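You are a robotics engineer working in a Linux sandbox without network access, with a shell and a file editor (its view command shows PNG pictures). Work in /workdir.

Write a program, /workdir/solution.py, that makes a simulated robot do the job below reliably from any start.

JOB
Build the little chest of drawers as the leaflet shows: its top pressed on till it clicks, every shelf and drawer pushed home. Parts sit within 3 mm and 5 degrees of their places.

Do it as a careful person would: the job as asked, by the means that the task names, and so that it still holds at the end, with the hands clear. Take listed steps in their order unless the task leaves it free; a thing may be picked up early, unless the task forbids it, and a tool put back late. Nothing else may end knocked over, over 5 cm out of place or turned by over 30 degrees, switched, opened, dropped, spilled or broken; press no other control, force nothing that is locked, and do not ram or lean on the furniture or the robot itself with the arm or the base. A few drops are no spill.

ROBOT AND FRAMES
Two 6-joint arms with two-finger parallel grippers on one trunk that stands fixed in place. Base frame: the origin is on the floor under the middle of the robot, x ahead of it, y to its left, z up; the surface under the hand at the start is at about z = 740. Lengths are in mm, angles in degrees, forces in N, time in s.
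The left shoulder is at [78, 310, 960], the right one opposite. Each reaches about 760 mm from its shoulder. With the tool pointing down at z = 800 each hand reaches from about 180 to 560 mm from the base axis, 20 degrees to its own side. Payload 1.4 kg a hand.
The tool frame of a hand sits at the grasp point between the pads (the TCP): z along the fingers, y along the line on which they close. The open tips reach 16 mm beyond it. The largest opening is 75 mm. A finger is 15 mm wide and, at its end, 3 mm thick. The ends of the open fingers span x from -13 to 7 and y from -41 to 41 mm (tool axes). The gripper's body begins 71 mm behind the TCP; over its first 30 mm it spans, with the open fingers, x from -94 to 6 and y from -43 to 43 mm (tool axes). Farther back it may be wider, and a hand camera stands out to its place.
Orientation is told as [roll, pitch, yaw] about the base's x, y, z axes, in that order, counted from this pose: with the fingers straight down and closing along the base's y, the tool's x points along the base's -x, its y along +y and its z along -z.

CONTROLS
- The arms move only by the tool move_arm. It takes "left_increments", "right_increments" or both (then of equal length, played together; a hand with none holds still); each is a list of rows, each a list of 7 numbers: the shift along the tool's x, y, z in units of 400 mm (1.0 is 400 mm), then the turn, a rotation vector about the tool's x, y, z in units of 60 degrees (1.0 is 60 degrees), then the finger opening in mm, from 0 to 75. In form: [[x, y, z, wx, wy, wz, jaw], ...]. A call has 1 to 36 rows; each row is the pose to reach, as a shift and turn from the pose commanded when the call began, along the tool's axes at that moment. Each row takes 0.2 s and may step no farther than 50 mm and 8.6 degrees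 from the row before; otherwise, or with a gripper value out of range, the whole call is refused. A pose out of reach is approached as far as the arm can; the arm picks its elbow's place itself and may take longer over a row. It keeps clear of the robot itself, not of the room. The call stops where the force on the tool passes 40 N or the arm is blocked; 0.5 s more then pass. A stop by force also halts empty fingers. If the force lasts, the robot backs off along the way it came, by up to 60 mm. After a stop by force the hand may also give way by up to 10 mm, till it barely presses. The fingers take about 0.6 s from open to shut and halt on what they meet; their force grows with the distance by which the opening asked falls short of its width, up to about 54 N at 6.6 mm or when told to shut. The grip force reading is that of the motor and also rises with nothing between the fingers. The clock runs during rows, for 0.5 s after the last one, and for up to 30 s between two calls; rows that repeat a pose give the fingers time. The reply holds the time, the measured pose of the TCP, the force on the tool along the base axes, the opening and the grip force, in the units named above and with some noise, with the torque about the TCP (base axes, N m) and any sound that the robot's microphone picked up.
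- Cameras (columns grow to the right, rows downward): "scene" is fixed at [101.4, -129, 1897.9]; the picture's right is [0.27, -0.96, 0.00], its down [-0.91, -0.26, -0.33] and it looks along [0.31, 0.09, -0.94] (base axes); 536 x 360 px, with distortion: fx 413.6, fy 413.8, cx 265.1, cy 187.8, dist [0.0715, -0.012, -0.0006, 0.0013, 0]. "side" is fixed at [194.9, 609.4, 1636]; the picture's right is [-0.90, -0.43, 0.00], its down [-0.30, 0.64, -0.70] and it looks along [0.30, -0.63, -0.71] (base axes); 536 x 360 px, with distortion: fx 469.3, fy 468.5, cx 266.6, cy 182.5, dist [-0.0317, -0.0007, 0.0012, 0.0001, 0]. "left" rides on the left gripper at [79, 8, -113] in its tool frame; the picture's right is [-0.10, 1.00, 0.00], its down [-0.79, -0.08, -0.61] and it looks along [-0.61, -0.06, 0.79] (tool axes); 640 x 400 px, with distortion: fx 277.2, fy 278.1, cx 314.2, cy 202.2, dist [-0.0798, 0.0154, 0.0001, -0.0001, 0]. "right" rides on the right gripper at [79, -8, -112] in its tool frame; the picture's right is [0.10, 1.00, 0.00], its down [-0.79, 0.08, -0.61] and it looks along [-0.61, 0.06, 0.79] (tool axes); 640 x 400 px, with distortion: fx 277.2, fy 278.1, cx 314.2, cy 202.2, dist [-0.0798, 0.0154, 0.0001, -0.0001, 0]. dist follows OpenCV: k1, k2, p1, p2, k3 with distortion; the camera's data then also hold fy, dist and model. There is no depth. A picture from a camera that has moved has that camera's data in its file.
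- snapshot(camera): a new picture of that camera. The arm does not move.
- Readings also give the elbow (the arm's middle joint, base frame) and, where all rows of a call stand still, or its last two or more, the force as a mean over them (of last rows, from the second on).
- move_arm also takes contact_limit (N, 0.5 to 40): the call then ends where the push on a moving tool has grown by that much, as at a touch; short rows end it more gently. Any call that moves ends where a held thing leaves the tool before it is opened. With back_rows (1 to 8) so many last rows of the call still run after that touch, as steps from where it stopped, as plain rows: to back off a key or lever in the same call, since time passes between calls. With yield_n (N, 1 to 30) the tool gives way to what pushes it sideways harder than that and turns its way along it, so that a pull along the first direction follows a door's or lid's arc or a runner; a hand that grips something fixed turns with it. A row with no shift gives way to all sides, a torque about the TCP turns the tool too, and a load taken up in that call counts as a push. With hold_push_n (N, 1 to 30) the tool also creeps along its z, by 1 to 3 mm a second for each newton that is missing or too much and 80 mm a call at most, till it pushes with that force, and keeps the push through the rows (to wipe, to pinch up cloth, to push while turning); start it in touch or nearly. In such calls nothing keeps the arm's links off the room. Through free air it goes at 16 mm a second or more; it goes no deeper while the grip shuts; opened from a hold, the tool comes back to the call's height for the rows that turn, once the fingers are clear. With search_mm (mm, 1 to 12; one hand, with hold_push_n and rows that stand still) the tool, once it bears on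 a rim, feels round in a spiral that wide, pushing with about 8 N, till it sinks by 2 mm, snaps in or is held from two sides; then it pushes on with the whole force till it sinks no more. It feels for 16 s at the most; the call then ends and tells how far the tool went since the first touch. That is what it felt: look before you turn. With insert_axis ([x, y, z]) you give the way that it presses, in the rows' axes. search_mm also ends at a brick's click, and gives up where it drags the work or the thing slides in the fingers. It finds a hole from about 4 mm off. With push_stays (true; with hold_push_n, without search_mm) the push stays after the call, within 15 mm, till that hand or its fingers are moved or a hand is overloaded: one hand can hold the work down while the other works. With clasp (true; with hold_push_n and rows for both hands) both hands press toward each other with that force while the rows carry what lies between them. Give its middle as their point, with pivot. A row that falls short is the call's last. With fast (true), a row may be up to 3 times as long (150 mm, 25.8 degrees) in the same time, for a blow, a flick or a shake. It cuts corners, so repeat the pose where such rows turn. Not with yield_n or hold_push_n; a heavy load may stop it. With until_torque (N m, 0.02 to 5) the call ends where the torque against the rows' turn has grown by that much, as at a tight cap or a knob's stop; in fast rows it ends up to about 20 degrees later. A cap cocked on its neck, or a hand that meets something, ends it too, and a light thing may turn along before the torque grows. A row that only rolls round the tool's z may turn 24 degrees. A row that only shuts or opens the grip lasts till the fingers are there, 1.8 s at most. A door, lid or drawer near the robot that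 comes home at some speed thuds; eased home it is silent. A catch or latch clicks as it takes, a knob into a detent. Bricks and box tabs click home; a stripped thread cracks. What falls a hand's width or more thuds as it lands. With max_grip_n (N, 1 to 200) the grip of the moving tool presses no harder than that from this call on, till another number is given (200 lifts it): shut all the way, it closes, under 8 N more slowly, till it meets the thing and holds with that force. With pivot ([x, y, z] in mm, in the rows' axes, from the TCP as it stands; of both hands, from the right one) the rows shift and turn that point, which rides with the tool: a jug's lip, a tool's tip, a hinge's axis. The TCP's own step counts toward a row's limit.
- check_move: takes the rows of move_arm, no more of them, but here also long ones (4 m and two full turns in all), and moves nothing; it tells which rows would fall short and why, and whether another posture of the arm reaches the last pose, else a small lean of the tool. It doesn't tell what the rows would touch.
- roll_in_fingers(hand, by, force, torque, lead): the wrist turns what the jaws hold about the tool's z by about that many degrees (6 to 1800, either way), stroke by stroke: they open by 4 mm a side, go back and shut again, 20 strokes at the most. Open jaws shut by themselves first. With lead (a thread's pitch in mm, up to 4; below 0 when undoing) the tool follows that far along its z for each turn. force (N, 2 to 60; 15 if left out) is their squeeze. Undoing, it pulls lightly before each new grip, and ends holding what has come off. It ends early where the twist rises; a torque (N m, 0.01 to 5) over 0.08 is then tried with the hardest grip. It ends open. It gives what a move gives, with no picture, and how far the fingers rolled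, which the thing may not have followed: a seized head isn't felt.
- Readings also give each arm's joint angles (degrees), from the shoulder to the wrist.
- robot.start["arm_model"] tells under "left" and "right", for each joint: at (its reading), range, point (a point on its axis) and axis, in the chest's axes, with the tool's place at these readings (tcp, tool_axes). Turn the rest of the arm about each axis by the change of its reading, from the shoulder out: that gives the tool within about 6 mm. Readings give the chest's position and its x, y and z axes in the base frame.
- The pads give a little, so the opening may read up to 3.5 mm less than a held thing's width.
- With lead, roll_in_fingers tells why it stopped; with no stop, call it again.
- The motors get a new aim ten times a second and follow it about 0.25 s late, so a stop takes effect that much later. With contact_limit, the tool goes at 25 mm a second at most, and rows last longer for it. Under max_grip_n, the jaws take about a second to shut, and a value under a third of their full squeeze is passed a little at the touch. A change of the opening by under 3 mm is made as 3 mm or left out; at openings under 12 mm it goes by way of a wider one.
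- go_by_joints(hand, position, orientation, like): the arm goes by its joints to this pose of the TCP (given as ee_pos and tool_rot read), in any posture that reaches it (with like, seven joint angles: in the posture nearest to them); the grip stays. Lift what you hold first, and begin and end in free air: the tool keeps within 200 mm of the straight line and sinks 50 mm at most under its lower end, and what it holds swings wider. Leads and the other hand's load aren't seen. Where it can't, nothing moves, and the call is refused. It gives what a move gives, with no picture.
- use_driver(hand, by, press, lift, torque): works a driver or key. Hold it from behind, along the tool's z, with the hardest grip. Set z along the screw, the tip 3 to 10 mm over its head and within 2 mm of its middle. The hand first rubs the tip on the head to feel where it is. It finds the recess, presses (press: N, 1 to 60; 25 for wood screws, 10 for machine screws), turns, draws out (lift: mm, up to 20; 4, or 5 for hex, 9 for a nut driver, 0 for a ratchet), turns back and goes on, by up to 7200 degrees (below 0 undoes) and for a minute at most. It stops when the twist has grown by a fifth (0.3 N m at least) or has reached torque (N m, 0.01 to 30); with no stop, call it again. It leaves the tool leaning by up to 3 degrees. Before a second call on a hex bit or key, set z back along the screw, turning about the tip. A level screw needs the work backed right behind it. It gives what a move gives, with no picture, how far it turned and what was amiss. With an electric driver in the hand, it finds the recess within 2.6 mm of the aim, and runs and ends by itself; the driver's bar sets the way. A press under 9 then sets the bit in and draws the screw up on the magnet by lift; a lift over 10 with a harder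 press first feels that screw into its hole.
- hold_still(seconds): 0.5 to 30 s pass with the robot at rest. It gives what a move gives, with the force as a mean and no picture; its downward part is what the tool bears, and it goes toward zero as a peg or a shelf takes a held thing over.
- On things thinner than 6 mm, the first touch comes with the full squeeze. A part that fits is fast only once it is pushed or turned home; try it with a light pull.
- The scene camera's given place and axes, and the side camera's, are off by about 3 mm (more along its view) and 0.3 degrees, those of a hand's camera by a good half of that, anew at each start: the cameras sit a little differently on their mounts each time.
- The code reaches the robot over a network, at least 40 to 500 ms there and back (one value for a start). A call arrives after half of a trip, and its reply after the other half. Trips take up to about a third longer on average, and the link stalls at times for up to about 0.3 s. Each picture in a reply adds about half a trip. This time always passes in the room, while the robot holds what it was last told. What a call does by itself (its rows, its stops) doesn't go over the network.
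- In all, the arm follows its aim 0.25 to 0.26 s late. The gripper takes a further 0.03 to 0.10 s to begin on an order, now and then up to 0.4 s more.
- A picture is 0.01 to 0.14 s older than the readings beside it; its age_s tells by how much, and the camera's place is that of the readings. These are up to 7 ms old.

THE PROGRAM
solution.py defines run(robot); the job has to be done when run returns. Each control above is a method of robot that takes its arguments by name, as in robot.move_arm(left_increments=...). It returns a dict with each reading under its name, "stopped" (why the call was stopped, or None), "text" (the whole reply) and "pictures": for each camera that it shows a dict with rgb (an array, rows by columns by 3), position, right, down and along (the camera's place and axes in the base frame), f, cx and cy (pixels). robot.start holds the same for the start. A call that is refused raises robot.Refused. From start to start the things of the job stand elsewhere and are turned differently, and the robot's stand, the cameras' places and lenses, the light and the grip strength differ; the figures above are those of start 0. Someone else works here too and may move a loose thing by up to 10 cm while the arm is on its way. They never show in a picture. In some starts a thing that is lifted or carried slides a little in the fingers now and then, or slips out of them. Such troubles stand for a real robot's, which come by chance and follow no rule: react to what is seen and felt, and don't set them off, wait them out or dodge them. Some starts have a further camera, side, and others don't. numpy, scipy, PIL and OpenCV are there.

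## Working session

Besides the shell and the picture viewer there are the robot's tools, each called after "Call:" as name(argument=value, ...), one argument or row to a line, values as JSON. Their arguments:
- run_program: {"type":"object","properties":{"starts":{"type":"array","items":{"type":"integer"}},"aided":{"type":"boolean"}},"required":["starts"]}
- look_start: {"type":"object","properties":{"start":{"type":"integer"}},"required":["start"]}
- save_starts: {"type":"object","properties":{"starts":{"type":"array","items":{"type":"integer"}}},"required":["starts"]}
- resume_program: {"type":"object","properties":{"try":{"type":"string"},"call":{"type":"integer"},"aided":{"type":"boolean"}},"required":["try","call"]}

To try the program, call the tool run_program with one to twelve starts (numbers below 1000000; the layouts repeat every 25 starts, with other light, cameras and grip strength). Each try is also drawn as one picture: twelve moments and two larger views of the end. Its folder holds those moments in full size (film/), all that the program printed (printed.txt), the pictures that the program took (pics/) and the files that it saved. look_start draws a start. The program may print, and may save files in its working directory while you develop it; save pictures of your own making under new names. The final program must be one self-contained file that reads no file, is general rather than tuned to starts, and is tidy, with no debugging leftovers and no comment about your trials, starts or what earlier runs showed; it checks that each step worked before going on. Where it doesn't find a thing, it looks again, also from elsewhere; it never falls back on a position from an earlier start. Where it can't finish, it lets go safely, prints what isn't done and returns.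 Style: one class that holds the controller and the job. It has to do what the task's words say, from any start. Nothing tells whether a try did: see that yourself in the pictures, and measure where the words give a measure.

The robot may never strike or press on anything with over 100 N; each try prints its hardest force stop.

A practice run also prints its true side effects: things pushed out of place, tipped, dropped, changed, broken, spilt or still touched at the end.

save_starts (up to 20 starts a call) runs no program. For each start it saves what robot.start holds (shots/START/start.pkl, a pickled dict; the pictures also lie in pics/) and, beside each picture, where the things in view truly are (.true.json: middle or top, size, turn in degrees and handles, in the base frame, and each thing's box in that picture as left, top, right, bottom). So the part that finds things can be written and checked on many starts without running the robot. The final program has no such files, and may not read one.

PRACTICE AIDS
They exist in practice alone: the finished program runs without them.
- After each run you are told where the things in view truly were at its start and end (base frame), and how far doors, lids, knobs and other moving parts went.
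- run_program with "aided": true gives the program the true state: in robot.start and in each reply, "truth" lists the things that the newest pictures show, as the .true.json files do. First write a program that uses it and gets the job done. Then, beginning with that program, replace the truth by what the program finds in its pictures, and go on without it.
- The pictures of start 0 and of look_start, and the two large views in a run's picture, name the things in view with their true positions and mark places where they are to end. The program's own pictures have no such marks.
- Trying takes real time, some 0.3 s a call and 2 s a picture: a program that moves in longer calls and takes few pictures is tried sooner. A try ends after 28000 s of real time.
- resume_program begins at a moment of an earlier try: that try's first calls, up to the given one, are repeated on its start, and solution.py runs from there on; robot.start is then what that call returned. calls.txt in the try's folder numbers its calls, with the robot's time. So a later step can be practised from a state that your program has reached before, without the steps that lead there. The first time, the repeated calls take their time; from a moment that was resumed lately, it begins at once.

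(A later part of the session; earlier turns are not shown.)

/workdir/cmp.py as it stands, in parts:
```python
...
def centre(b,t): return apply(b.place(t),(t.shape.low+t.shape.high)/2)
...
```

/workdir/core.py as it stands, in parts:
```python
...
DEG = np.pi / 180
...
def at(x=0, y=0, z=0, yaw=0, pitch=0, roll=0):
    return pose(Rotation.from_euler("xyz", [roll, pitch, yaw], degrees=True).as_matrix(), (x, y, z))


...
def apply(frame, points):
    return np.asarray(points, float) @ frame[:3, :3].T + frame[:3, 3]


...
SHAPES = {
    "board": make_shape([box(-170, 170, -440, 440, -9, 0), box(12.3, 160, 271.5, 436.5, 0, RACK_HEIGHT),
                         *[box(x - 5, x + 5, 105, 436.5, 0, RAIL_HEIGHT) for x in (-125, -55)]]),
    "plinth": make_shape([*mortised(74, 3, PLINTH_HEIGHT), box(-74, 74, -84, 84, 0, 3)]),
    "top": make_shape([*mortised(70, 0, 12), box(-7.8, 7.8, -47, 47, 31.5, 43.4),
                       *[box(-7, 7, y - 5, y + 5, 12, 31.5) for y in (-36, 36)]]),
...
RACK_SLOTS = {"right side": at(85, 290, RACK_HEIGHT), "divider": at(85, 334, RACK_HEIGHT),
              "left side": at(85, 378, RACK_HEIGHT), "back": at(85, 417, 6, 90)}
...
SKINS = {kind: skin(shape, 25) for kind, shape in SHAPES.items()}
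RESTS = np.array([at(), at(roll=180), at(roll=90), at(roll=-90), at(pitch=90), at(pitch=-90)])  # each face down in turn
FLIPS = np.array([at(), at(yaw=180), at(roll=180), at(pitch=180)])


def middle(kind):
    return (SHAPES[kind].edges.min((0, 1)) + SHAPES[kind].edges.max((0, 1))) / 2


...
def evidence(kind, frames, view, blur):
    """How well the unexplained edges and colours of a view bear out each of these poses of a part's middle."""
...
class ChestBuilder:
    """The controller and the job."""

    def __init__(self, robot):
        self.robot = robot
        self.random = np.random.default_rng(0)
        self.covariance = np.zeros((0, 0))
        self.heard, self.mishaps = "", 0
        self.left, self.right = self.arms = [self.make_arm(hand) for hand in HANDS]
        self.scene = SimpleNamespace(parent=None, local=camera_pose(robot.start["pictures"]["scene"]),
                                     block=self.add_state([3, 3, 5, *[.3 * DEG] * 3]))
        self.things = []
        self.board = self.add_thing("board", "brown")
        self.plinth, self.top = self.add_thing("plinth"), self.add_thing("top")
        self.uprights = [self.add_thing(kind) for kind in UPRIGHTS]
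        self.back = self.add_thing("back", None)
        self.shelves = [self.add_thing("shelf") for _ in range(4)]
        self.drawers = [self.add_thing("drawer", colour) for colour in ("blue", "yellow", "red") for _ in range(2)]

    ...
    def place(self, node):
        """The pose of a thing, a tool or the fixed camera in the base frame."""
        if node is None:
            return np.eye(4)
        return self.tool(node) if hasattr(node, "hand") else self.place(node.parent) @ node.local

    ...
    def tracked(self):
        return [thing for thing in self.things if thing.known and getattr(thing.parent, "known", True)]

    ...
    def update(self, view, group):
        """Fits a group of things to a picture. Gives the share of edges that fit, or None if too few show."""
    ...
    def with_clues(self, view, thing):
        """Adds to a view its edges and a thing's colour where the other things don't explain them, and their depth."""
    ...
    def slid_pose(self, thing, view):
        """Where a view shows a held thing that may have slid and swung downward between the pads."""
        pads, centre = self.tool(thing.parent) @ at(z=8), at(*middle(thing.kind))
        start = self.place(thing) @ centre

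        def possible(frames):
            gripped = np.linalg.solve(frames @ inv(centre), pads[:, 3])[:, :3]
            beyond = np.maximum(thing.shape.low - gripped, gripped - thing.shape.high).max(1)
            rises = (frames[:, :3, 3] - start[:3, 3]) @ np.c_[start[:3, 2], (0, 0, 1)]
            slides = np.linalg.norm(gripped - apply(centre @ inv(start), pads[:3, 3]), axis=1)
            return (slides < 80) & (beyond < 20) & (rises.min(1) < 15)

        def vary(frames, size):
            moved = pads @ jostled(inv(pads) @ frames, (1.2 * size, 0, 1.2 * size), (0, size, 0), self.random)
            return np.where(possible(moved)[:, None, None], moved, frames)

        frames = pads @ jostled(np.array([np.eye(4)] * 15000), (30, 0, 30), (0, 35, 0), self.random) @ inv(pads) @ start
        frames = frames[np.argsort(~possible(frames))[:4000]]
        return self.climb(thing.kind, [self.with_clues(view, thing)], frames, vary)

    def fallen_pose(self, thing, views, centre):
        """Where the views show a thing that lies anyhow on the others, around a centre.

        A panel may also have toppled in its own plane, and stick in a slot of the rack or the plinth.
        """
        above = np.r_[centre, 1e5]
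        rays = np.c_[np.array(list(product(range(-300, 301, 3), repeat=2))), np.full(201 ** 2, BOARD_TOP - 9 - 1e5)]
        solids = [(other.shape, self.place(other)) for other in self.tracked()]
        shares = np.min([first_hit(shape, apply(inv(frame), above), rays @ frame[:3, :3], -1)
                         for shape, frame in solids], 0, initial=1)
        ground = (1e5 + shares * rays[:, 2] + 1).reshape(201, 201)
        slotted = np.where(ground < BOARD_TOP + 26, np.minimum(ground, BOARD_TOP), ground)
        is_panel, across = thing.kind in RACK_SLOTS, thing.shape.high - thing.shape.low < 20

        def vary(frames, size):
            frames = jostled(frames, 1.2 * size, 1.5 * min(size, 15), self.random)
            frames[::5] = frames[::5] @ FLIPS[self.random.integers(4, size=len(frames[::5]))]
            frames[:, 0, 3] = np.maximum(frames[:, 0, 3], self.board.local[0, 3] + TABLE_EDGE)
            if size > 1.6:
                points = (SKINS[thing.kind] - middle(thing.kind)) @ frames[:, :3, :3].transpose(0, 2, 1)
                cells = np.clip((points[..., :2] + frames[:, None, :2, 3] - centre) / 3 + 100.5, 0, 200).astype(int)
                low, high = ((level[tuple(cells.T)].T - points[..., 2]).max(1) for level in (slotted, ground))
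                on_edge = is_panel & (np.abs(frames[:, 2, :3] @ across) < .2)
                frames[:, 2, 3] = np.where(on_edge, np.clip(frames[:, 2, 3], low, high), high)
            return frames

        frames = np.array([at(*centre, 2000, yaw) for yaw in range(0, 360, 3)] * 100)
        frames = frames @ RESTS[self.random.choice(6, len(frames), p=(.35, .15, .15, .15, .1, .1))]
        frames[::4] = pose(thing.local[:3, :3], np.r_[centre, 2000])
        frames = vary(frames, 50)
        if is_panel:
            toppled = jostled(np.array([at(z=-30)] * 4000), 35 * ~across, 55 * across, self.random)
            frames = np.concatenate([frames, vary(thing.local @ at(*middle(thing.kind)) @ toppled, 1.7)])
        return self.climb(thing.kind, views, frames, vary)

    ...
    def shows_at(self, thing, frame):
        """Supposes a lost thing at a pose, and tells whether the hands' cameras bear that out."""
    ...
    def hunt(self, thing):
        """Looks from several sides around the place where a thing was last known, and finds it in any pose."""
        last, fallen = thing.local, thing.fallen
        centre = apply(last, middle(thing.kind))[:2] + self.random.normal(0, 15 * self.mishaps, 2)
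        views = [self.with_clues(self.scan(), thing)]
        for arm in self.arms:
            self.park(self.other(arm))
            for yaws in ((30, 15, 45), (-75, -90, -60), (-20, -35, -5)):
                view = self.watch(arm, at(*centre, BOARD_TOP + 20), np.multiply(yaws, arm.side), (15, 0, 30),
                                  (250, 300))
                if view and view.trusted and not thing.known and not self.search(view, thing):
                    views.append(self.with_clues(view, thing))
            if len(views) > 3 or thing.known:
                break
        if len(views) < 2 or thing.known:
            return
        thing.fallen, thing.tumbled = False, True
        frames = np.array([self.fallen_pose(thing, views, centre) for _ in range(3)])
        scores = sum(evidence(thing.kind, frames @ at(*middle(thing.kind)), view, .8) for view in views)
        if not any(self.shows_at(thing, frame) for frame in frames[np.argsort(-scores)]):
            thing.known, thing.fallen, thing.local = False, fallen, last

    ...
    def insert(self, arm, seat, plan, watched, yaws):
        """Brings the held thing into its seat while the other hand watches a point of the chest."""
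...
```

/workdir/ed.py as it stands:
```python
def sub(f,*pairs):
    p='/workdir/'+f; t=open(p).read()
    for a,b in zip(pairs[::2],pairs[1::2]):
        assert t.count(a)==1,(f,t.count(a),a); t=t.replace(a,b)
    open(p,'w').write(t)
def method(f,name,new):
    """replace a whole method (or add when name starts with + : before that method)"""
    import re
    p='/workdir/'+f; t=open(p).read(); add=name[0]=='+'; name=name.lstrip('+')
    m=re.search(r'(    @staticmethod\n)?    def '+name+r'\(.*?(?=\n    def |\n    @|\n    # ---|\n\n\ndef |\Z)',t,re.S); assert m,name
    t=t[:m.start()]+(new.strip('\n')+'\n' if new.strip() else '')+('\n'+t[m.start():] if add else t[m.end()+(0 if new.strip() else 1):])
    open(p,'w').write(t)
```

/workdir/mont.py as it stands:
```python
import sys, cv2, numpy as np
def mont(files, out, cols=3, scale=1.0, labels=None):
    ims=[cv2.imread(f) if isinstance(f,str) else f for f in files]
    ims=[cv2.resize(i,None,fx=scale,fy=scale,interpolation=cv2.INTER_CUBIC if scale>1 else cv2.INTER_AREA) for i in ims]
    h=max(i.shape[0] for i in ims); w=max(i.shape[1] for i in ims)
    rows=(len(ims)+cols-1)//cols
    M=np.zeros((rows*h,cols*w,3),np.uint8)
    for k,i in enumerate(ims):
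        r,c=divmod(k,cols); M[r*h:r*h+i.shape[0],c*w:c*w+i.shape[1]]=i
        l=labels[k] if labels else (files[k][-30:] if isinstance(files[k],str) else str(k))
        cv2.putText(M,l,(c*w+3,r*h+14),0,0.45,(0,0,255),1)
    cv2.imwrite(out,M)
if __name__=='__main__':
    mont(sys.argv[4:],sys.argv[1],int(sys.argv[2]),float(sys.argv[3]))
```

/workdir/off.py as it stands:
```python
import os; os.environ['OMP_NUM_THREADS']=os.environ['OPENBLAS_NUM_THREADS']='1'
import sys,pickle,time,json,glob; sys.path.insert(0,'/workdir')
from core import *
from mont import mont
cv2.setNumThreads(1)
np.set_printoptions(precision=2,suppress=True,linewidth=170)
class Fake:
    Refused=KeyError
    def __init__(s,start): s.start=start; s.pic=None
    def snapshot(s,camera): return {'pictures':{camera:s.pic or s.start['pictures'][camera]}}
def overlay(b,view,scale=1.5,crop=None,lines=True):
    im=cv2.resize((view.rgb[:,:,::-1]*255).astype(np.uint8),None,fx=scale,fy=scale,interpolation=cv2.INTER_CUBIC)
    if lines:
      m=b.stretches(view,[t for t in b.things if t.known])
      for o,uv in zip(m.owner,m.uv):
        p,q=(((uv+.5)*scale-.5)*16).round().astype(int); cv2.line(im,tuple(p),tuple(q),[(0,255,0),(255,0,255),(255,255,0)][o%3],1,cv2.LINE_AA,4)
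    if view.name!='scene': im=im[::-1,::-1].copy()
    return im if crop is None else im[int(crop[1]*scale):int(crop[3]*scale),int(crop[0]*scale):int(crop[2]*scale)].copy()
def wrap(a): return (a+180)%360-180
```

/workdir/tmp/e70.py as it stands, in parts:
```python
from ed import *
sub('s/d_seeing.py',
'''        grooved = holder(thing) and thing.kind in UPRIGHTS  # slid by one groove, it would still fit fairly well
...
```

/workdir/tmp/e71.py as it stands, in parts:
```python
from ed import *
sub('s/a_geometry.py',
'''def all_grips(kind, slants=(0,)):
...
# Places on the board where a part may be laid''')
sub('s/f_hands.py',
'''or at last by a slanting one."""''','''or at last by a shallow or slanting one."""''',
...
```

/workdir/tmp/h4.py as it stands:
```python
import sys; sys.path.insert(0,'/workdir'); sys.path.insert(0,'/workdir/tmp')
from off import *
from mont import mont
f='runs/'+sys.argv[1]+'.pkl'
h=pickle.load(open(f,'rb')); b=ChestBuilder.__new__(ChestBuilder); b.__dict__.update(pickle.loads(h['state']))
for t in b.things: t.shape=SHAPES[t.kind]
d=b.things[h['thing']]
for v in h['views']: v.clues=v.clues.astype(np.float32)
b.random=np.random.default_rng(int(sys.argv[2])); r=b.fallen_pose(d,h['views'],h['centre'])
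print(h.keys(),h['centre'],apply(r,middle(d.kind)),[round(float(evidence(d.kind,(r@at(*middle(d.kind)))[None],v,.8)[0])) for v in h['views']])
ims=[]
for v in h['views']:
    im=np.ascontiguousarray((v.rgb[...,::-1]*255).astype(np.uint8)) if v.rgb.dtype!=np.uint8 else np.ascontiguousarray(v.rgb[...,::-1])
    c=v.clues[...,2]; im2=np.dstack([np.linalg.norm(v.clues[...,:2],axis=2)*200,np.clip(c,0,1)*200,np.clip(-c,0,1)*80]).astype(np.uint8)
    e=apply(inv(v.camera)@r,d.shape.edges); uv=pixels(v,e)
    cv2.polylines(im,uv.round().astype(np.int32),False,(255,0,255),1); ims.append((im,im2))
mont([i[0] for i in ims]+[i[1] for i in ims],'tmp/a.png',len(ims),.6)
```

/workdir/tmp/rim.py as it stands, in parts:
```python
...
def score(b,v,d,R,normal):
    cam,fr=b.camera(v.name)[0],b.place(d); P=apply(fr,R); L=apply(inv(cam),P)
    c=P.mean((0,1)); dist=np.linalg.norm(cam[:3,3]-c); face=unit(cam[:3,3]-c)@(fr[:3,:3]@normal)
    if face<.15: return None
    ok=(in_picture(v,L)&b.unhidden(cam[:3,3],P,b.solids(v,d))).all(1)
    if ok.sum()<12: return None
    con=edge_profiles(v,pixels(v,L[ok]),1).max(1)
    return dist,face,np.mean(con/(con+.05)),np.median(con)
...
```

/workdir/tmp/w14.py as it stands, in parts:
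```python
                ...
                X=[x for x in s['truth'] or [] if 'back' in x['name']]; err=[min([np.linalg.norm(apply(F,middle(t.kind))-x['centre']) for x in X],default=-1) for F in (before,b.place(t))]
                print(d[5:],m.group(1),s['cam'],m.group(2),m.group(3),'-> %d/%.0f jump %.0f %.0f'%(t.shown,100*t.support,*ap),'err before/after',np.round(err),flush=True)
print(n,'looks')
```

```bash
cd /workdir && cp core.py core_old.py && cp -r s s_e71 2>/dev/null; cat > tmp/e72.py <<'EOF'
import sys; sys.path.insert(0,'/workdir')
from ed import *
method('s/d_seeing.py','climb','''
    def climb(self, kind, views, frames, vary, flaws=lambda frames: 0):
        """The pose that the views bear out best, and its score.

        Guesses at a part's middle climb side by side, and the worst drop out.
        """
        broods = frames[:, None]
        for blur, kept in zip(np.geomspace(7, .7, 16), np.geomspace(len(frames) / 60, 4, 16).astype(int)):
            guesses = broods.reshape(-1, 4, 4)
            scores = sum(evidence(kind, guesses, view, blur) for view in views) - len(views) * flaws(guesses)
            scores = scores.reshape(broods.shape[:2])
            best = broods[np.arange(len(broods)), scores.argmax(1)][np.argsort(-scores.max(1))[:kept]]
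            broods = vary(best.repeat(min(len(frames) // 4 // kept, 200), 0), blur).reshape(kept, -1, 4, 4)
            broods[:, 0] = best
        return best[0] @ at(*-middle(kind)), scores.max()
''')
sub('s/d_seeing.py','return self.climb(thing.kind, [self.with_clues(view, thing)], frames, vary)','return self.climb(thing.kind, [self.with_clues(view, thing)], frames, vary)[0]',
'''        is_panel, across = thing.kind in RACK_SLOTS, thing.shape.high - thing.shape.low < 20

''','''        props = cv2.dilate(ground, np.ones((7, 7)))
        is_panel, across = thing.kind in RACK_SLOTS, thing.shape.high - thing.shape.low < 20

        def footprint(frames):
            points = (SKINS[thing.kind] - middle(thing.kind)) @ frames[:, :3, :3].transpose(0, 2, 1)
            cells = np.clip((points[..., :2] + frames[:, None, :2, 3] - centre) / 3 + 100.5, 0, 200).astype(int)
            return points, (cells[..., 0], cells[..., 1])

        def overhang(frames):
            points, cells = footprint(frames)
            gaps = np.maximum(points[..., 2] + frames[:, None, 2, 3] - props[cells], 0)
            return K * np.maximum(-5 - (points[..., :2] @ COMPASS - 3 * gaps[..., None]).max(1).min(1), 0)

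''',
'''                points = (SKINS[thing.kind] - middle(thing.kind)) @ frames[:, :3, :3].transpose(0, 2, 1)
                cells = np.clip((points[..., :2] + frames[:, None, :2, 3] - centre) / 3 + 100.5, 0, 200).astype(int)
                low, high = ((level[tuple(cells.T)].T - points[..., 2]).max(1) for level in (slotted, ground))
''','''                points, cells = footprint(frames)
                low, high = ((level[cells] - points[..., 2]).max(1) for level in (slotted, ground))
''',
'return self.climb(thing.kind, views, frames, vary)','return self.climb(thing.kind, views, frames, vary, overhang)',
'''"""Where the views show a thing that lies anyhow on the others, around a centre.
''','''"""Where the views show a thing that rests anyhow on the others around a centre, and how well they show it.
''')
sub('s/a_geometry.py','''FLIPS = np.array([at(), at(yaw=180), at(roll=180), at(pitch=180)])
''','''FLIPS = np.array([at(), at(yaw=180), at(roll=180), at(pitch=180)])
COMPASS = np.array([at(yaw=yaw)[:2, 0] for yaw in range(0, 360, 30)]).T
K = 3
''')
sub('s/f_hands.py','''        frames = np.array([self.fallen_pose(thing, views, centre) for _ in range(3)])
        scores = sum(evidence(thing.kind, frames @ at(*middle(thing.kind)), view, .8) for view in views)
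        if not any(self.shows_at(thing, frame) for frame in frames[np.argsort(-scores)]):
''','''        found = sorted((self.fallen_pose(thing, views, centre) for _ in range(3)), key=lambda result: -result[1])
        if not any(self.shows_at(thing, frame) for frame, _ in found):
''')
EOF
python tmp/e72.py && cat s/[a-z]_*.py > core.py && cat > tmp/h6.py <<'EOF'
import sys; sys.path.insert(0,'/workdir'); sys.path.insert(0,'/workdir/tmp')
from off import *
import core, core_old
def load(f):
    h=pickle.load(open(f,'rb')); b=ChestBuilder.__new__(ChestBuilder); b.__dict__.update(pickle.loads(h['state']))
    for t in b.things: t.shape=SHAPES[t.kind]
    d=b.things[h['thing']]
    for v in h['views']: v.clues=v.clues.astype(np.float32)
    key={'drawer':str(d.colour)}.get(d.kind,d.kind.split()[-1])
    c=[t for t in (h['truth'] or []) if key in t['name'] and 'centre' in t]
    known=[apply(b.place(t),middle(t.kind)) for t in b.tracked() if t is not d and t.kind.split()[-1]==d.kind.split()[-1]]
    c=[t for t in c if not any(np.linalg.norm(k-t['centre'])<14 for k in known)]
    return b,d,h,(c[0] if len(c)==1 else None)
if __name__=='__main__':
    fs=[]
    for f in sorted(glob.glob('runs/04[6-9]*/hunt_*.pkl')+glob.glob('runs/0[56]*/hunt_*.pkl')):
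        b,d,h,t=load(f)
        if t and np.linalg.norm(np.array(t['centre'][:2])-h['centre'])<220 and t['centre'][2]>735: fs.append(f); print(f[5:-4],d.kind,t['centre'],t['tilt'],len(h['views']))
    open('tmp/hunts.txt','w').write('\n'.join(fs)); print(len(fs))
EOF
python tmp/h6.py | tail -110 | awk '{printf "%s; ", $0} NR%2==0{print ""}'
```

```text
046_start2269/hunt_177 back [500.0, 178.0, 774.0] 90 4; 046_start2271/hunt_110 divider [433.0, 96.0, 831.0] 57 4; 
048_start2263/hunt_268 back [440.0, 280.0, 761.0] 103 4; 051_start2272/hunt_393 shelf [374.0, 200.0, 761.0] 0 4; 
051_start2272/hunt_529 drawer [365.0, -500.0, 793.0] 24 4; 051_start2273/hunt_139 left side [579.0, 119.0, 853.0] 0 2; 
051_start2273/hunt_160 left side [584.0, 176.0, 835.0] 42 4; 051_start2273/hunt_329 shelf [376.0, -55.0, 761.0] 0 4; 
051_start2273/hunt_367 shelf [403.0, -71.0, 761.0] 9 4; 051_start2273/hunt_523 shelf [402.0, 40.0, 761.0] 0 4; 
051_start2273/hunt_925 drawer [364.0, -91.0, 782.0] 84 4; 051_start2274/hunt_102 top [543.0, 2.0, 771.0] 0 4; 
051_start2274/hunt_58 top [568.0, 5.0, 771.0] 0 5; 051_start2274/hunt_81 top [547.0, 0.0, 771.0] 0 4; 
051_start2276/hunt_232 back [365.0, 24.0, 767.0] 90 4; 051_start2276/hunt_86 right side [563.0, 10.0, 779.0] 90 4; 
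051_start2277/hunt_234 top [374.0, 83.0, 786.0] 0 4; 051_start2277/hunt_830 drawer [459.0, -9.0, 768.0] 0 4; 
051_start2278/hunt_262 top [390.0, 174.0, 786.0] 0 4; 051_start2278/hunt_281 top [475.0, 86.0, 794.0] 1 2; 
051_start2278/hunt_426 shelf [375.0, 214.0, 761.0] 0 4; 051_start2278/hunt_671 drawer [395.0, 39.0, 775.0] 9 4; 
051_start2278/hunt_792 drawer [589.0, -467.0, 768.0] 0 3; 051_start2279/hunt_56 top [229.0, -144.0, 845.0] 28 4; 
051_start2280/hunt_106 right side [561.0, 157.0, 831.0] 0 4; 051_start2280/hunt_117 right side [561.0, 157.0, 831.0] 0 5; 
051_start2280/hunt_54 top [538.0, 80.0, 771.0] 0 4; 051_start2281/hunt_108 divider [488.0, 159.0, 794.0] 70 3; 
051_start2281/hunt_118 divider [488.0, 159.0, 794.0] 70 4; 051_start2281/hunt_513 drawer [395.0, 46.0, 775.0] 10 4; 
051_start2281/hunt_794 drawer [368.0, 62.0, 777.0] 0 4; 051_start2281/hunt_815 drawer [376.0, 58.0, 777.0] 0 4; 
051_start2282/hunt_55 top [350.0, 131.0, 786.0] 0 4; 051_start2282/hunt_720 drawer [309.0, -94.0, 768.0] 0 4; 
051_start2282/hunt_76 top [325.0, 138.0, 786.0] 0 4; 051_start2282/hunt_818 drawer [381.0, 75.0, 775.0] 8 4; 
052_start2284/hunt_231 divider [481.0, -82.0, 848.0] 15 5; 052_start2285/hunt_118 divider [512.0, 13.0, 855.0] 0 5; 
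052_start2285/hunt_144 divider [500.0, -31.0, 855.0] 0 3; 052_start2285/hunt_748 drawer [485.0, -403.0, 768.0] 0 4; 
052_start2286/hunt_588 drawer [315.0, -415.0, 775.0] 90 4; 052_start2286/hunt_623 drawer [328.0, -320.0, 775.0] 90 5; 
052_start2286/hunt_724 drawer [334.0, -108.0, 768.0] 0 4; 052_start2287/hunt_266 shelf [378.0, -59.0, 761.0] 0 4; 
052_start2288/hunt_106 top [375.0, 29.0, 786.0] 0 4; 052_start2288/hunt_205 divider [504.0, -168.0, 847.0] 24 2; 
052_start2288/hunt_226 divider [504.0, -168.0, 847.0] 24 5; 052_start2288/hunt_248 divider [504.0, -168.0, 847.0] 24 6; 
052_start2288/hunt_261 divider [504.0, -168.0, 847.0] 24 2; 052_start2288/hunt_279 divider [504.0, -168.0, 847.0] 24 4; 
052_start2288/hunt_295 divider [504.0, -168.0, 847.0] 24 3; 052_start2288/hunt_317 divider [504.0, -168.0, 847.0] 24 6; 
052_start2288/hunt_55 top [504.0, -26.0, 779.0] 6 4; 052_start2288/hunt_81 top [364.0, 43.0, 786.0] 0 4; 
052_start2289/hunt_286 shelf [394.0, -66.0, 761.0] 0 4; 052_start2289/hunt_607 drawer [421.0, -8.0, 776.0] 8 4; 
052_start2289/hunt_900 drawer [442.0, -7.0, 774.0] 6 4; 052_start2290/hunt_250 top [392.0, 60.0, 786.0] 0 4; 
052_start2290/hunt_275 top [378.0, 8.0, 786.0] 0 4; 052_start2290/hunt_305 top [441.0, 38.0, 790.0] 3 6; 
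052_start2290/hunt_329 top [441.0, 34.0, 790.0] 3 4; 052_start2290/hunt_54 top [436.0, -28.0, 783.0] 8 4; 
052_start2290/hunt_861 drawer [469.0, -477.0, 768.0] 0 4; 052_start2290/hunt_952 drawer [338.0, -350.0, 768.0] 0 4; 
052_start2291/hunt_143 divider [423.0, 15.0, 777.0] 86 4; 052_start2291/hunt_380 shelf [390.0, -25.0, 761.0] 0 4; 
052_start2291/hunt_454 shelf [403.0, 47.0, 761.0] 0 4; 052_start2291/hunt_55 top [399.0, 34.0, 786.0] 0 4; 
052_start2291/hunt_709 drawer [448.0, 16.0, 773.0] 6 4; 052_start2292/hunt_215 top [538.0, 32.0, 786.0] 11 2; 
052_start2292/hunt_780 drawer [317.0, -313.0, 768.0] 0 5; 052_start2293/hunt_107 right side [573.0, 146.0, 766.0] 83 3; 
052_start2293/hunt_157 right side [519.0, 135.0, 755.0] 90 4; 052_start2293/hunt_54 top [474.0, 126.0, 771.0] 0 4; 
052_start2294/hunt_116 divider [436.0, 138.0, 830.0] 59 4; 052_start2294/hunt_191 left side [616.0, 52.0, 828.0] 48 2; 
052_start2294/hunt_620 drawer [342.0, 7.0, 775.0] 18 4; 052_start2295/hunt_157 left side [571.0, 146.0, 853.0] 0 2; 
052_start2295/hunt_344 shelf [405.0, 3.0, 761.0] 0 4; 059_start2312/hunt_76 right side [514.0, 64.0, 780.0] 92 5; 
060_start2312/hunt_76 right side [514.0, 64.0, 780.0] 92 5; 061_start2293/hunt_97 right side [573.0, 146.0, 766.0] 83 3; 
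062_start2324/hunt_102 right side [474.0, -108.0, 787.0] 88 4; 062_start2324/hunt_120 right side [474.0, -108.0, 787.0] 88 6; 
062_start2324/hunt_207 divider [619.0, 37.0, 755.0] 90 2; 062_start2324/hunt_82 right side [518.0, -97.0, 855.0] 0 3; 
062_start2325/hunt_118 divider [550.0, 140.0, 833.0] 0 4; 062_start2326/hunt_142 left side [582.0, 197.0, 853.0] 0 3; 
062_start2327/hunt_166 left side [580.0, -65.0, 831.0] 0 3; 062_start2327/hunt_84 right side [489.0, -206.0, 847.0] 12 4; 
062_start2328/hunt_153 left side [581.0, 38.0, 831.0] 0 2; 062_start2329/hunt_88 right side [592.0, -94.0, 778.0] 106 5; 
062_start2330/hunt_114 divider [446.0, 112.0, 788.0] 70 3; 062_start2330/hunt_183 divider [446.0, 112.0, 788.0] 70 4; 
062_start2330/hunt_208 divider [446.0, 112.0, 788.0] 70 4; 062_start2331/hunt_113 divider [483.0, 167.0, 832.0] 52 3; 
062_start2331/hunt_129 divider [485.0, 209.0, 781.0] 88 4; 062_start2331/hunt_218 left side [566.0, 297.0, 844.0] 30 2; 
062_start2331/hunt_231 left side [564.0, 295.0, 844.0] 30 3; 062_start2331/hunt_264 left side [566.0, 295.0, 842.0] 32 3; 
062_start2331/hunt_273 left side [566.0, 295.0, 842.0] 32 3; 062_start2332/hunt_87 right side [555.0, 132.0, 833.0] 27 5; 
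062_start2333/hunt_119 divider [462.0, 59.0, 799.0] 69 3; 062_start2333/hunt_190 left side [582.0, -24.0, 831.0] 0 3; 
062_start2334/hunt_83 right side [540.0, 71.0, 833.0] 27 3; 062_start2335/hunt_139 divider [557.0, 6.0, 778.0] 109 3; 
062_start2335/hunt_154 divider [557.0, 6.0, 778.0] 109 4; 062_start2335/hunt_185 divider [570.0, -6.0, 777.0] 107 6; 
062_start2335/hunt_85 right side [515.0, 206.0, 831.0] 0 3; 118; 
```

```bash
cd /workdir && cat > tmp/h7.py <<'EOF'
import sys; sys.path.insert(0,'/workdir'); sys.path.insert(0,'/workdir/tmp')
from h6 import *
which,seed=sys.argv[1],int(sys.argv[2]); part=sys.argv[3] if len(sys.argv)>3 else 'all'
fs=open('tmp/hunts.txt').read().split(); n=0
if part[0] in '01': fs=fs[int(part)::2]
for f in fs:
    b,d,h,t=load(f)
    if d.kind not in RACK_SLOTS:
        n+=1
        if n%4: continue
    b.random=np.random.default_rng(seed); t0=time.process_time()
    if which=='old': r=core_old.ChestBuilder.fallen_pose(type('B',(core_old.ChestBuilder,),{'__init__':lambda s:s.__dict__.update(b.__dict__)})(),d,h['views'],h['centre']); s=0
    else: r,s=b.fallen_pose(d,h['views'],h['centre'])
    e=sum(evidence(d.kind,(r@at(*middle(d.kind)))[None],v,.7)[0] for v in h['views']); m=apply(r,middle(d.kind))
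    print(f[5:-4],d.kind.replace(' ','_'),len(h['views']),'%.0f'%np.linalg.norm(m-t['centre']),'%.0f %.0f'%(e,s),'%.0f'%(time.process_time()-t0),m.astype(int),'%.0f'%(np.arccos(abs(r[2,2]))/DEG),t['tilt'],flush=True)
EOF
(python tmp/h7.py old 1 > tmp/b_old1.txt 2>&1 &); timeout 570 python tmp/h7.py new 1 > tmp/b_new1.txt 2>&1; wc -l tmp/b_old1.txt tmp/b_new1.txt; paste <(cut -d' ' -f1-5 tmp/b_old1.txt) <(cut -d' ' -f4- tmp/b_new1.txt) | column -t
```

```text
  61 tmp/b_old1.txt
  58 tmp/b_new1.txt
 119 totalbash: column: command not found
```

```bash
cd /workdir && paste -d'|' <(cut -d' ' -f1-5 tmp/b_old1.txt) <(cut -d' ' -f4- tmp/b_new1.txt) | sed 's/_start/ /; s/hunt_//'
```

```text
046 2260/125 divider 4 8 630|9 630 630 13 [436 145 829] 62 62
046 2261/80 right_side 2 8 238|8 240 240 8 [581  62 832] 27 27
046 2263/115 divider 2 10 672|9 702 702 6 [578 -29 772] 83 83
046 2264/155 left_side 3 9 589|10 594 594 9 [602 -25 771] 82 82
046 2265/184 left_side 4 7 220|7 218 218 11 [728  92 804] 89 90
046 2266/180 back 4 7 543|8 537 537 10 [501 156 776] 90 90
046 2267/114 divider 3 255 388|8 434 419 8 [481  78 799] 74 74
046 2268/80 right_side 2 156 408|6 178 178 6 [555 166 832] 27 27
046 2269/177 back 4 2 684|2 685 685 10 [498 176 774] 89 90
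046 2271/110 divider 4 6 940|5 933 933 10 [436  99 831] 57 57
048 2263/268 back 4 9 538|158 78 78 11 [550 167 768] 84 103
051 2273/139 left_side 2 9 242|9 244 244 6 [581 127 853] 1 0
051 2273/160 left_side 4 9 1250|8 1268 1268 10 [583 184 837] 41 42
051 2273/329 shelf 4 8 1224|8 1224 1224 7 [379 -48 760] 1 0
051 2274/102 top 4 7 2800|6 2804 2804 9 [540  -3 771] 0 0
051 2276/232 back 4 8 575|8 580 580 10 [359  29 767] 90 90
051 2276/86 right_side 4 7 317|7 306 306 10 [557  13 780] 90 90
051 2277/830 drawer 4 12 1363|12 1360 1360 8 [447 -12 768] 1 0
051 2278/671 drawer 4 12 1510|11 1508 1508 8 [403  31 776] 9 9
051 2280/106 right_side 4 4 223|4 218 218 10 [561 160 831] 0 0
051 2280/117 right_side 5 5 405|4 413 413 13 [561 161 831] 0 0
051 2281/108 divider 3 259 296|4 394 394 9 [488 162 792] 72 70
051 2281/118 divider 4 1 1697|3 1333 1333 10 [489 161 793] 70 70
051 2281/513 drawer 4 9 1833|9 1837 1837 8 [400  38 775] 9 10
051 2282/720 drawer 4 5 2156|5 2162 2162 8 [304 -93 767] 0 0
052 2284/231 divider 5 16 87|16 86 86 12 [481 -98 847] 15 15
052 2285/118 divider 5 15 115|14 127 127 13 [525   7 854] 0 0
052 2285/144 divider 3 15 144|14 144 144 8 [513 -36 856] 1 0
052 2286/588 drawer 4 11 1412|10 1412 1412 8 [ 323 -409  776] 88 90
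052 2288/106 top 4 7 2602|7 2602 2602 8 [374  21 786] 0 0
052 2288/205 divider 2 127 150|36 91 91 6 [ 507 -136  829] 75 24
052 2288/226 divider 5 270 -25|268 -24 -24 13 [275 -27 831] 86 24
052 2288/248 divider 6 150 -36|6 144 144 15 [ 504 -174  847] 24 24
052 2288/261 divider 2 131 148|148 62 62 6 [ 603 -263  791] 61 24
052 2288/279 divider 4 23 72|25 59 59 10 [ 497 -149  831] 84 24
052 2288/295 divider 3 173 301|336 51 51 7 [ 746 -400  826] 24 24
052 2288/317 divider 6 138 16|138 16 16 15 [ 589 -261  793] 52 24
052 2289/607 drawer 4 14 1942|14 1931 1931 8 [429 -18 774] 7 8
052 2290/305 top 6 5 3217|5 3267 3267 11 [445  34 789] 3 3
052 2290/952 drawer 4 6 2178|6 2185 2185 8 [ 333 -353  767] 1 0
052 2291/143 divider 4 247 58|1 713 713 10 [422  15 778] 86 86
052 2291/709 drawer 4 7 2105|7 2094 2094 8 [451  10 771] 6 6
052 2293/107 right_side 3 5 851|5 849 849 8 [568 146 767] 83 83
052 2293/157 right_side 4 6 1261|6 1262 1262 10 [513 135 756] 89 90
052 2294/116 divider 4 12 889|11 919 919 11 [430 147 830] 59 59
052 2294/191 left_side 2 13 338|13 340 340 6 [610  63 828] 48 48
052 2294/620 drawer 4 5 2194|6 2171 2171 8 [340  12 775] 21 18
052 2295/157 left_side 2 8 440|9 440 440 5 [574 154 852] 0 0
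059 2312/76 right_side 5 12 1140|12 1130 1130 12 [517  53 780] 88 92
060 2312/76 right_side 5 12 1303|12 1318 1318 13 [518  53 779] 88 92
061 2293/97 right_side 3 5 651|4 646 646 8 [569 146 765] 83 83
062 2324/102 right_side 4 157 547|166 615 156 10 [631 -56 798] 57 88
062 2324/120 right_side 6 177 672|5 2853 2853 14 [ 469 -106  787] 87 88
062 2324/207 divider 2 6 377|6 375 375 5 [614  41 756] 90 90
062 2324/82 right_side 3 140 211|239 -30 -30 8 [ 517 -334  830] 19 0
062 2325/118 divider 4 12 227|12 210 210 10 [559 138 839] 2 0
062 2326/142 left_side 3 10 570|10 569 569 8 [578 205 853] 0 0
062 2327/166 left_side 3 10 476|10 480 480 8 [570 -67 830] 0 0
062 2327/84 right_side 4 10 146|
062 2328/153 left_side 2 12 185|
062 2329/88 right_side 5 2 507|
062 2330/114 divider 3 267 325|
062 2330/183 divider 4 237 262|
062 2330/208 divider 4 180 253|
062 2331/113 divider 3 3 468|
```

```bash
cd /workdir && cat > tmp/h8.py <<'EOF'
import sys; sys.path.insert(0,'/workdir'); sys.path.insert(0,'/workdir/tmp')
from h6 import *
seeds=[int(x) for x in sys.argv[1].split(',')]
for name in sys.argv[2:]:
    a,c=name.split('/'); f=glob.glob('runs/*_start%s/hunt_%s.pkl'%(a,c))[0]
    b,d,h,t=load(f); o=name+' '+d.kind+' %s %s'%(t['centre'],t['tilt'])
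    for seed in seeds:
        b.random=np.random.default_rng(seed); r,s=b.fallen_pose(d,h['views'],h['centre']); m=apply(r,middle(d.kind))
        e=sum(evidence(d.kind,(r@at(*middle(d.kind)))[None],v,.7)[0] for v in h['views'])
        o+=' | %.0f (%.0f %.0f)'%(np.linalg.norm(m-t['centre']),e,s)
    print(o,flush=True)
EOF
sleep 100; tail -14 tmp/b_old1.txt | cut -d' ' -f1-5; (timeout 450 python tmp/h8.py 2,3,4 2263/268 2324/102 2324/82 2327/84 2328/153 2329/88 2330/114 2330/183 2330/208 2331/113 2331/129 > tmp/c1.txt &) ; timeout 450 python tmp/h8.py 2,3,4 2331/218 2331/231 2331/264 2331/273 2332/87 2333/119 2333/190 2334/83 2335/139 2335/154 2335/185 2335/85 > tmp/c2.txt; cat tmp/c1.txt tmp/c2.txt
```

```text
062_start2331/hunt_113 divider 3 3 468
062_start2331/hunt_129 divider 4 194 141
062_start2331/hunt_218 left_side 2 129 241
062_start2331/hunt_231 left_side 3 108 144
062_start2331/hunt_264 left_side 3 296 520
062_start2331/hunt_273 left_side 3 306 386
062_start2332/hunt_87 right_side 5 3 813
062_start2333/hunt_119 divider 3 276 116
062_start2333/hunt_190 left_side 3 5 -43
062_start2334/hunt_83 right_side 3 14 479
062_start2335/hunt_139 divider 3 216 313
062_start2335/hunt_154 divider 4 6 461
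062_start2335/hunt_185 divider 6 6 1340
062_start2335/hunt_85 right_side 3 8 231
2263/268 back [440.0, 280.0, 761.0] 103 | 9 (611 611) | 9 (601 601) | 9 (591 591)
2324/102 right side [474.0, -108.0, 787.0] 88 | 167 (220 -1) | 160 (369 -70) | 5 (1187 1187)
2324/82 right side [518.0, -97.0, 855.0] 0 | 215 (-59 -59) | 5 (-74 -74) | 245 (-28 -28)
2327/84 right side [489.0, -206.0, 847.0] 12 | 10 (143 143) | 10 (147 147) | 10 (144 144)
2328/153 left side [581.0, 38.0, 831.0] 0 | 11 (182 182) | 11 (176 176) | 12 (181 181)
2329/88 right side [592.0, -94.0, 778.0] 106 | 2 (496 496) | 2 (500 500) | 2 (504 504)
2330/114 divider [446.0, 112.0, 788.0] 70 | 195 (37 37) | 275 (321 72) | 304 (273 48)
2330/183 divider [446.0, 112.0, 788.0] 70 | 97 (35 35) | 24 (375 375) | 7 (1451 1451)
2330/208 divider [446.0, 112.0, 788.0] 70 | 195 (7 7) | 326 (-64 -64) | 268 (21 -35)
2331/113 divider [483.0, 167.0, 832.0] 52 | 3 (468 468) | 3 (472 472) | 3 (464 464)
2331/129 divider [485.0, 209.0, 781.0] 88 | 11 (342 342) | 43 (88 88) | 4 (981 981)
2331/218 left side [566.0, 297.0, 844.0] 30 | 113 (168 168) | 142 (262 262) | 105 (215 179)
2331/231 left side [564.0, 295.0, 844.0] 30 | 110 (61 61) | 120 (38 38) | 114 (86 86)
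2331/264 left side [566.0, 295.0, 842.0] 32 | 307 (487 -65) | 206 (49 47) | 309 (489 -69)
2331/273 left side [566.0, 295.0, 842.0] 32 | 103 (169 161) | 314 (250 -139) | 331 (255 -143)
2332/87 right side [555.0, 132.0, 833.0] 27 | 3 (816 816) | 3 (818 818) | 3 (825 825)
2333/119 divider [462.0, 59.0, 799.0] 69 | 5 (559 559) | 5 (37 37) | 378 (-36 -36)
2333/190 left side [582.0, -24.0, 831.0] 0 | 6 (-41 -41) | 6 (-37 -37) | 5 (-37 -37)
2334/83 right side [540.0, 71.0, 833.0] 27 | 13 (482 482) | 13 (474 474) | 13 (476 476)
2335/139 divider [557.0, 6.0, 778.0] 109 | 134 (99 99) | 8 (92 92) | 148 (98 98)
2335/154 divider [557.0, 6.0, 778.0] 109 | 7 (459 459) | 7 (457 457) | 7 (459 459)
2335/185 divider [570.0, -6.0, 777.0] 107 | 6 (1315 1315) | 7 (1335 1335) | 6 (1336 1336)
2335/85 right side [515.0, 206.0, 831.0] 0 | 7 (225 225) | 8 (227 227) | 8 (230 230)
```

```bash
cd /workdir && cat > tmp/e73.py <<'EOF'
import sys; sys.path.insert(0,'/workdir')
from ed import *
sub('s/d_seeing.py','def fallen_pose(self, thing, views, centre):','def fallen_pose(self, thing, views, centre, spread):',
'        frames = vary(frames, 50)\n','        frames = vary(frames, spread)\n')
EOF
python tmp/e73.py; cat s/[a-z]_*.py > core.py; sed -i "s/b.random=np.random.default_rng(seed); r,s=b.fallen_pose(d,h\['views'\],h\['centre'\])/b.random=np.random.default_rng(seed+100); r,s=b.fallen_pose(d,h['views'],h['centre'],seed)/" tmp/h8.py
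(timeout 560 python tmp/h8.py 80,81,82,110,111,112 2324/102 2324/82 2330/114 2330/183 2330/208 2331/129 2263/268 2288/205 > tmp/c1.txt &) ; timeout 560 python tmp/h8.py 80,81,82,110,111,112 2331/218 2331/231 2333/119 2335/139 2291/143 2267/114 2268/80 2281/108 2325/118 > tmp/c2.txt; cat tmp/c1.txt tmp/c2.txt
```

```text
2324/102 right side [474.0, -108.0, 787.0] 88 | 13 (303 303) | 6 (1197 1197) | 262 (34 34) | 5 (1249 1249) | 7 (865 865) | 5 (1252 1252)
2324/82 right side [518.0, -97.0, 855.0] 0 | 240 (-29 -29) | 367 (95 95) | 335 (95 95) | 302 (215 215) | 389 (66 66) | 380 (95 95)
2330/114 divider [446.0, 112.0, 788.0] 70 | 491 (154 154) | 240 (124 124) | 499 (156 156) | 279 (139 139) | 505 (146 146) | 300 (146 146)
2330/183 divider [446.0, 112.0, 788.0] 70 | 223 (123 123) | 10 (1016 1016) | 16 (1005 1005) | 8 (1550 1550) | 8 (1538 1538) | 445 (201 201)
2330/208 divider [446.0, 112.0, 788.0] 70 | 240 (131 131) | 238 (134 134) | 9 (1084 1084) | 223 (122 122) | 235 (130 130) | 240 (122 122)
2331/129 divider [485.0, 209.0, 781.0] 88 | 263 (15 15) | 4 (991 991) | 4 (972 972) | 591 (134 134) | 479 (52 52) | 4 (1001 1001)
2263/268 back [440.0, 280.0, 761.0] 103 | 9 (553 553) | 9 (587 587) | 9 (611 611) | 9 (613 613) | 9 (568 568) | 9 (572 572)
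2331/218 left side [566.0, 297.0, 844.0] 30 | 103 (214 214) | 119 (229 204) | 116 (170 170) | 125 (177 177) | 149 (265 265) | 118 (221 191)
2331/231 left side [564.0, 295.0, 844.0] 30 | 120 (41 41) | 380 (48 48) | 338 (65 65) | 527 (193 193) | 349 (87 87) | 416 (200 200)
2333/119 divider [462.0, 59.0, 799.0] 69 | 4 (508 508) | 260 (76 76) | 208 (198 198) | 519 (135 135) | 210 (200 200) | 566 (148 148)
2335/139 divider [557.0, 6.0, 778.0] 109 | 223 (115 115) | 7 (95 95) | 133 (99 99) | 220 (115 115) | 228 (109 109) | 133 (99 99)
2291/143 divider [423.0, 15.0, 777.0] 86 | 2 (699 699) | 197 (-19 -19) | 2 (700 700) | 226 (11 11) | 301 (31 31) | 281 (39 39)
2267/114 divider [478.0, 72.0, 798.0] 74 | 7 (282 282) | 3 (482 482) | 2 (486 486) | 36 (132 132) | 2 (470 470) | 3 (474 474)
2268/80 right side [550.0, 167.0, 833.0] 27 | 6 (179 179) | 6 (176 176) | 6 (179 179) | 6 (174 174) | 6 (179 179) | 6 (175 175)
2281/108 divider [488.0, 159.0, 794.0] 70 | 220 (227 227) | 489 (121 121) | 481 (129 129) | 477 (125 125) | 483 (130 130) | 498 (132 132)
2325/118 divider [550.0, 140.0, 833.0] 0 | 12 (208 208) | 12 (220 220) | 197 (258 258) | 338 (352 352) | 288 (411 246) | 223 (515 515)
```

```bash
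cd /workdir && cat > tmp/h9.py <<'EOF'
import sys; sys.path.insert(0,'/workdir'); sys.path.insert(0,'/workdir/tmp')
from h6 import *
import collections
D=collections.defaultdict(list)
for f in sorted(glob.glob('runs/03[3-9]*/hunt_*.pkl')+glob.glob('runs/0[456]*/hunt_*.pkl')):
    try: b,d,h,t=load(f)
    except Exception as e: continue
    if t and t['centre'][2]>735: D['panel' if d.kind in RACK_SLOTS else d.kind].append(int(np.linalg.norm(np.array(t['centre'][:2])-h['centre'])))
for k,v in D.items(): print(k,sorted(v))
EOF
python tmp/h9.py; sed -i 's/r=b.fallen_pose(d,h\[.views.\],h\[.centre.\])/r=b.fallen_pose(d,h["views"],h["centre"],int(sys.argv[3]))[0]/' tmp/h4.py; python tmp/h4.py 062_start2330/hunt_114 1 80
```

```text
shelf [4, 6, 7, 8, 9, 9, 12, 13, 14, 15, 15, 16, 19, 22, 23, 24, 25, 27, 30, 31, 32, 33, 35, 45, 47, 82]
drawer [2, 4, 5, 9, 9, 11, 11, 12, 12, 13, 13, 14, 14, 14, 14, 15, 15, 16, 16, 17, 17, 18, 20, 20, 21, 21, 21, 22, 22, 22, 23, 24, 24, 24, 25, 25, 25, 26, 28, 29, 29, 30, 30, 30, 30, 31, 32, 33, 33, 34, 35, 35, 38, 40, 40, 41, 41, 41, 42, 44, 46, 52, 54, 55, 58, 60, 61, 70, 84, 94, 104, 105, 107, 176, 188]
top [4, 8, 11, 12, 13, 13, 17, 17, 18, 20, 20, 22, 24, 25, 27, 28, 31, 31, 31, 31, 35, 38, 39, 40, 45, 48, 59, 61, 63, 63, 66, 75, 81, 112, 120, 140]
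plinth [26]
panel [6, 10, 10, 15, 18, 19, 19, 22, 22, 22, 27, 28, 29, 30, 30, 30, 33, 34, 37, 37, 38, 39, 40, 46, 48, 48, 52, 54, 55, 56, 57, 65, 66, 67, 78, 81, 85, 85, 86, 87, 87, 88, 89, 93, 93, 95, 97, 100, 100, 104, 119, 119, 123, 126, 128, 128, 129, 130, 142, 143, 144, 146, 148, 150, 150, 152, 159, 159, 169, 245, 251, 262, 296, 315, 330, 389]
dict_keys(['state', 'thing', 'centre', 'truth', 'views']) [553.57  18.1 ] [246.62 -57.46 825.75] [130, 0, 0]
```

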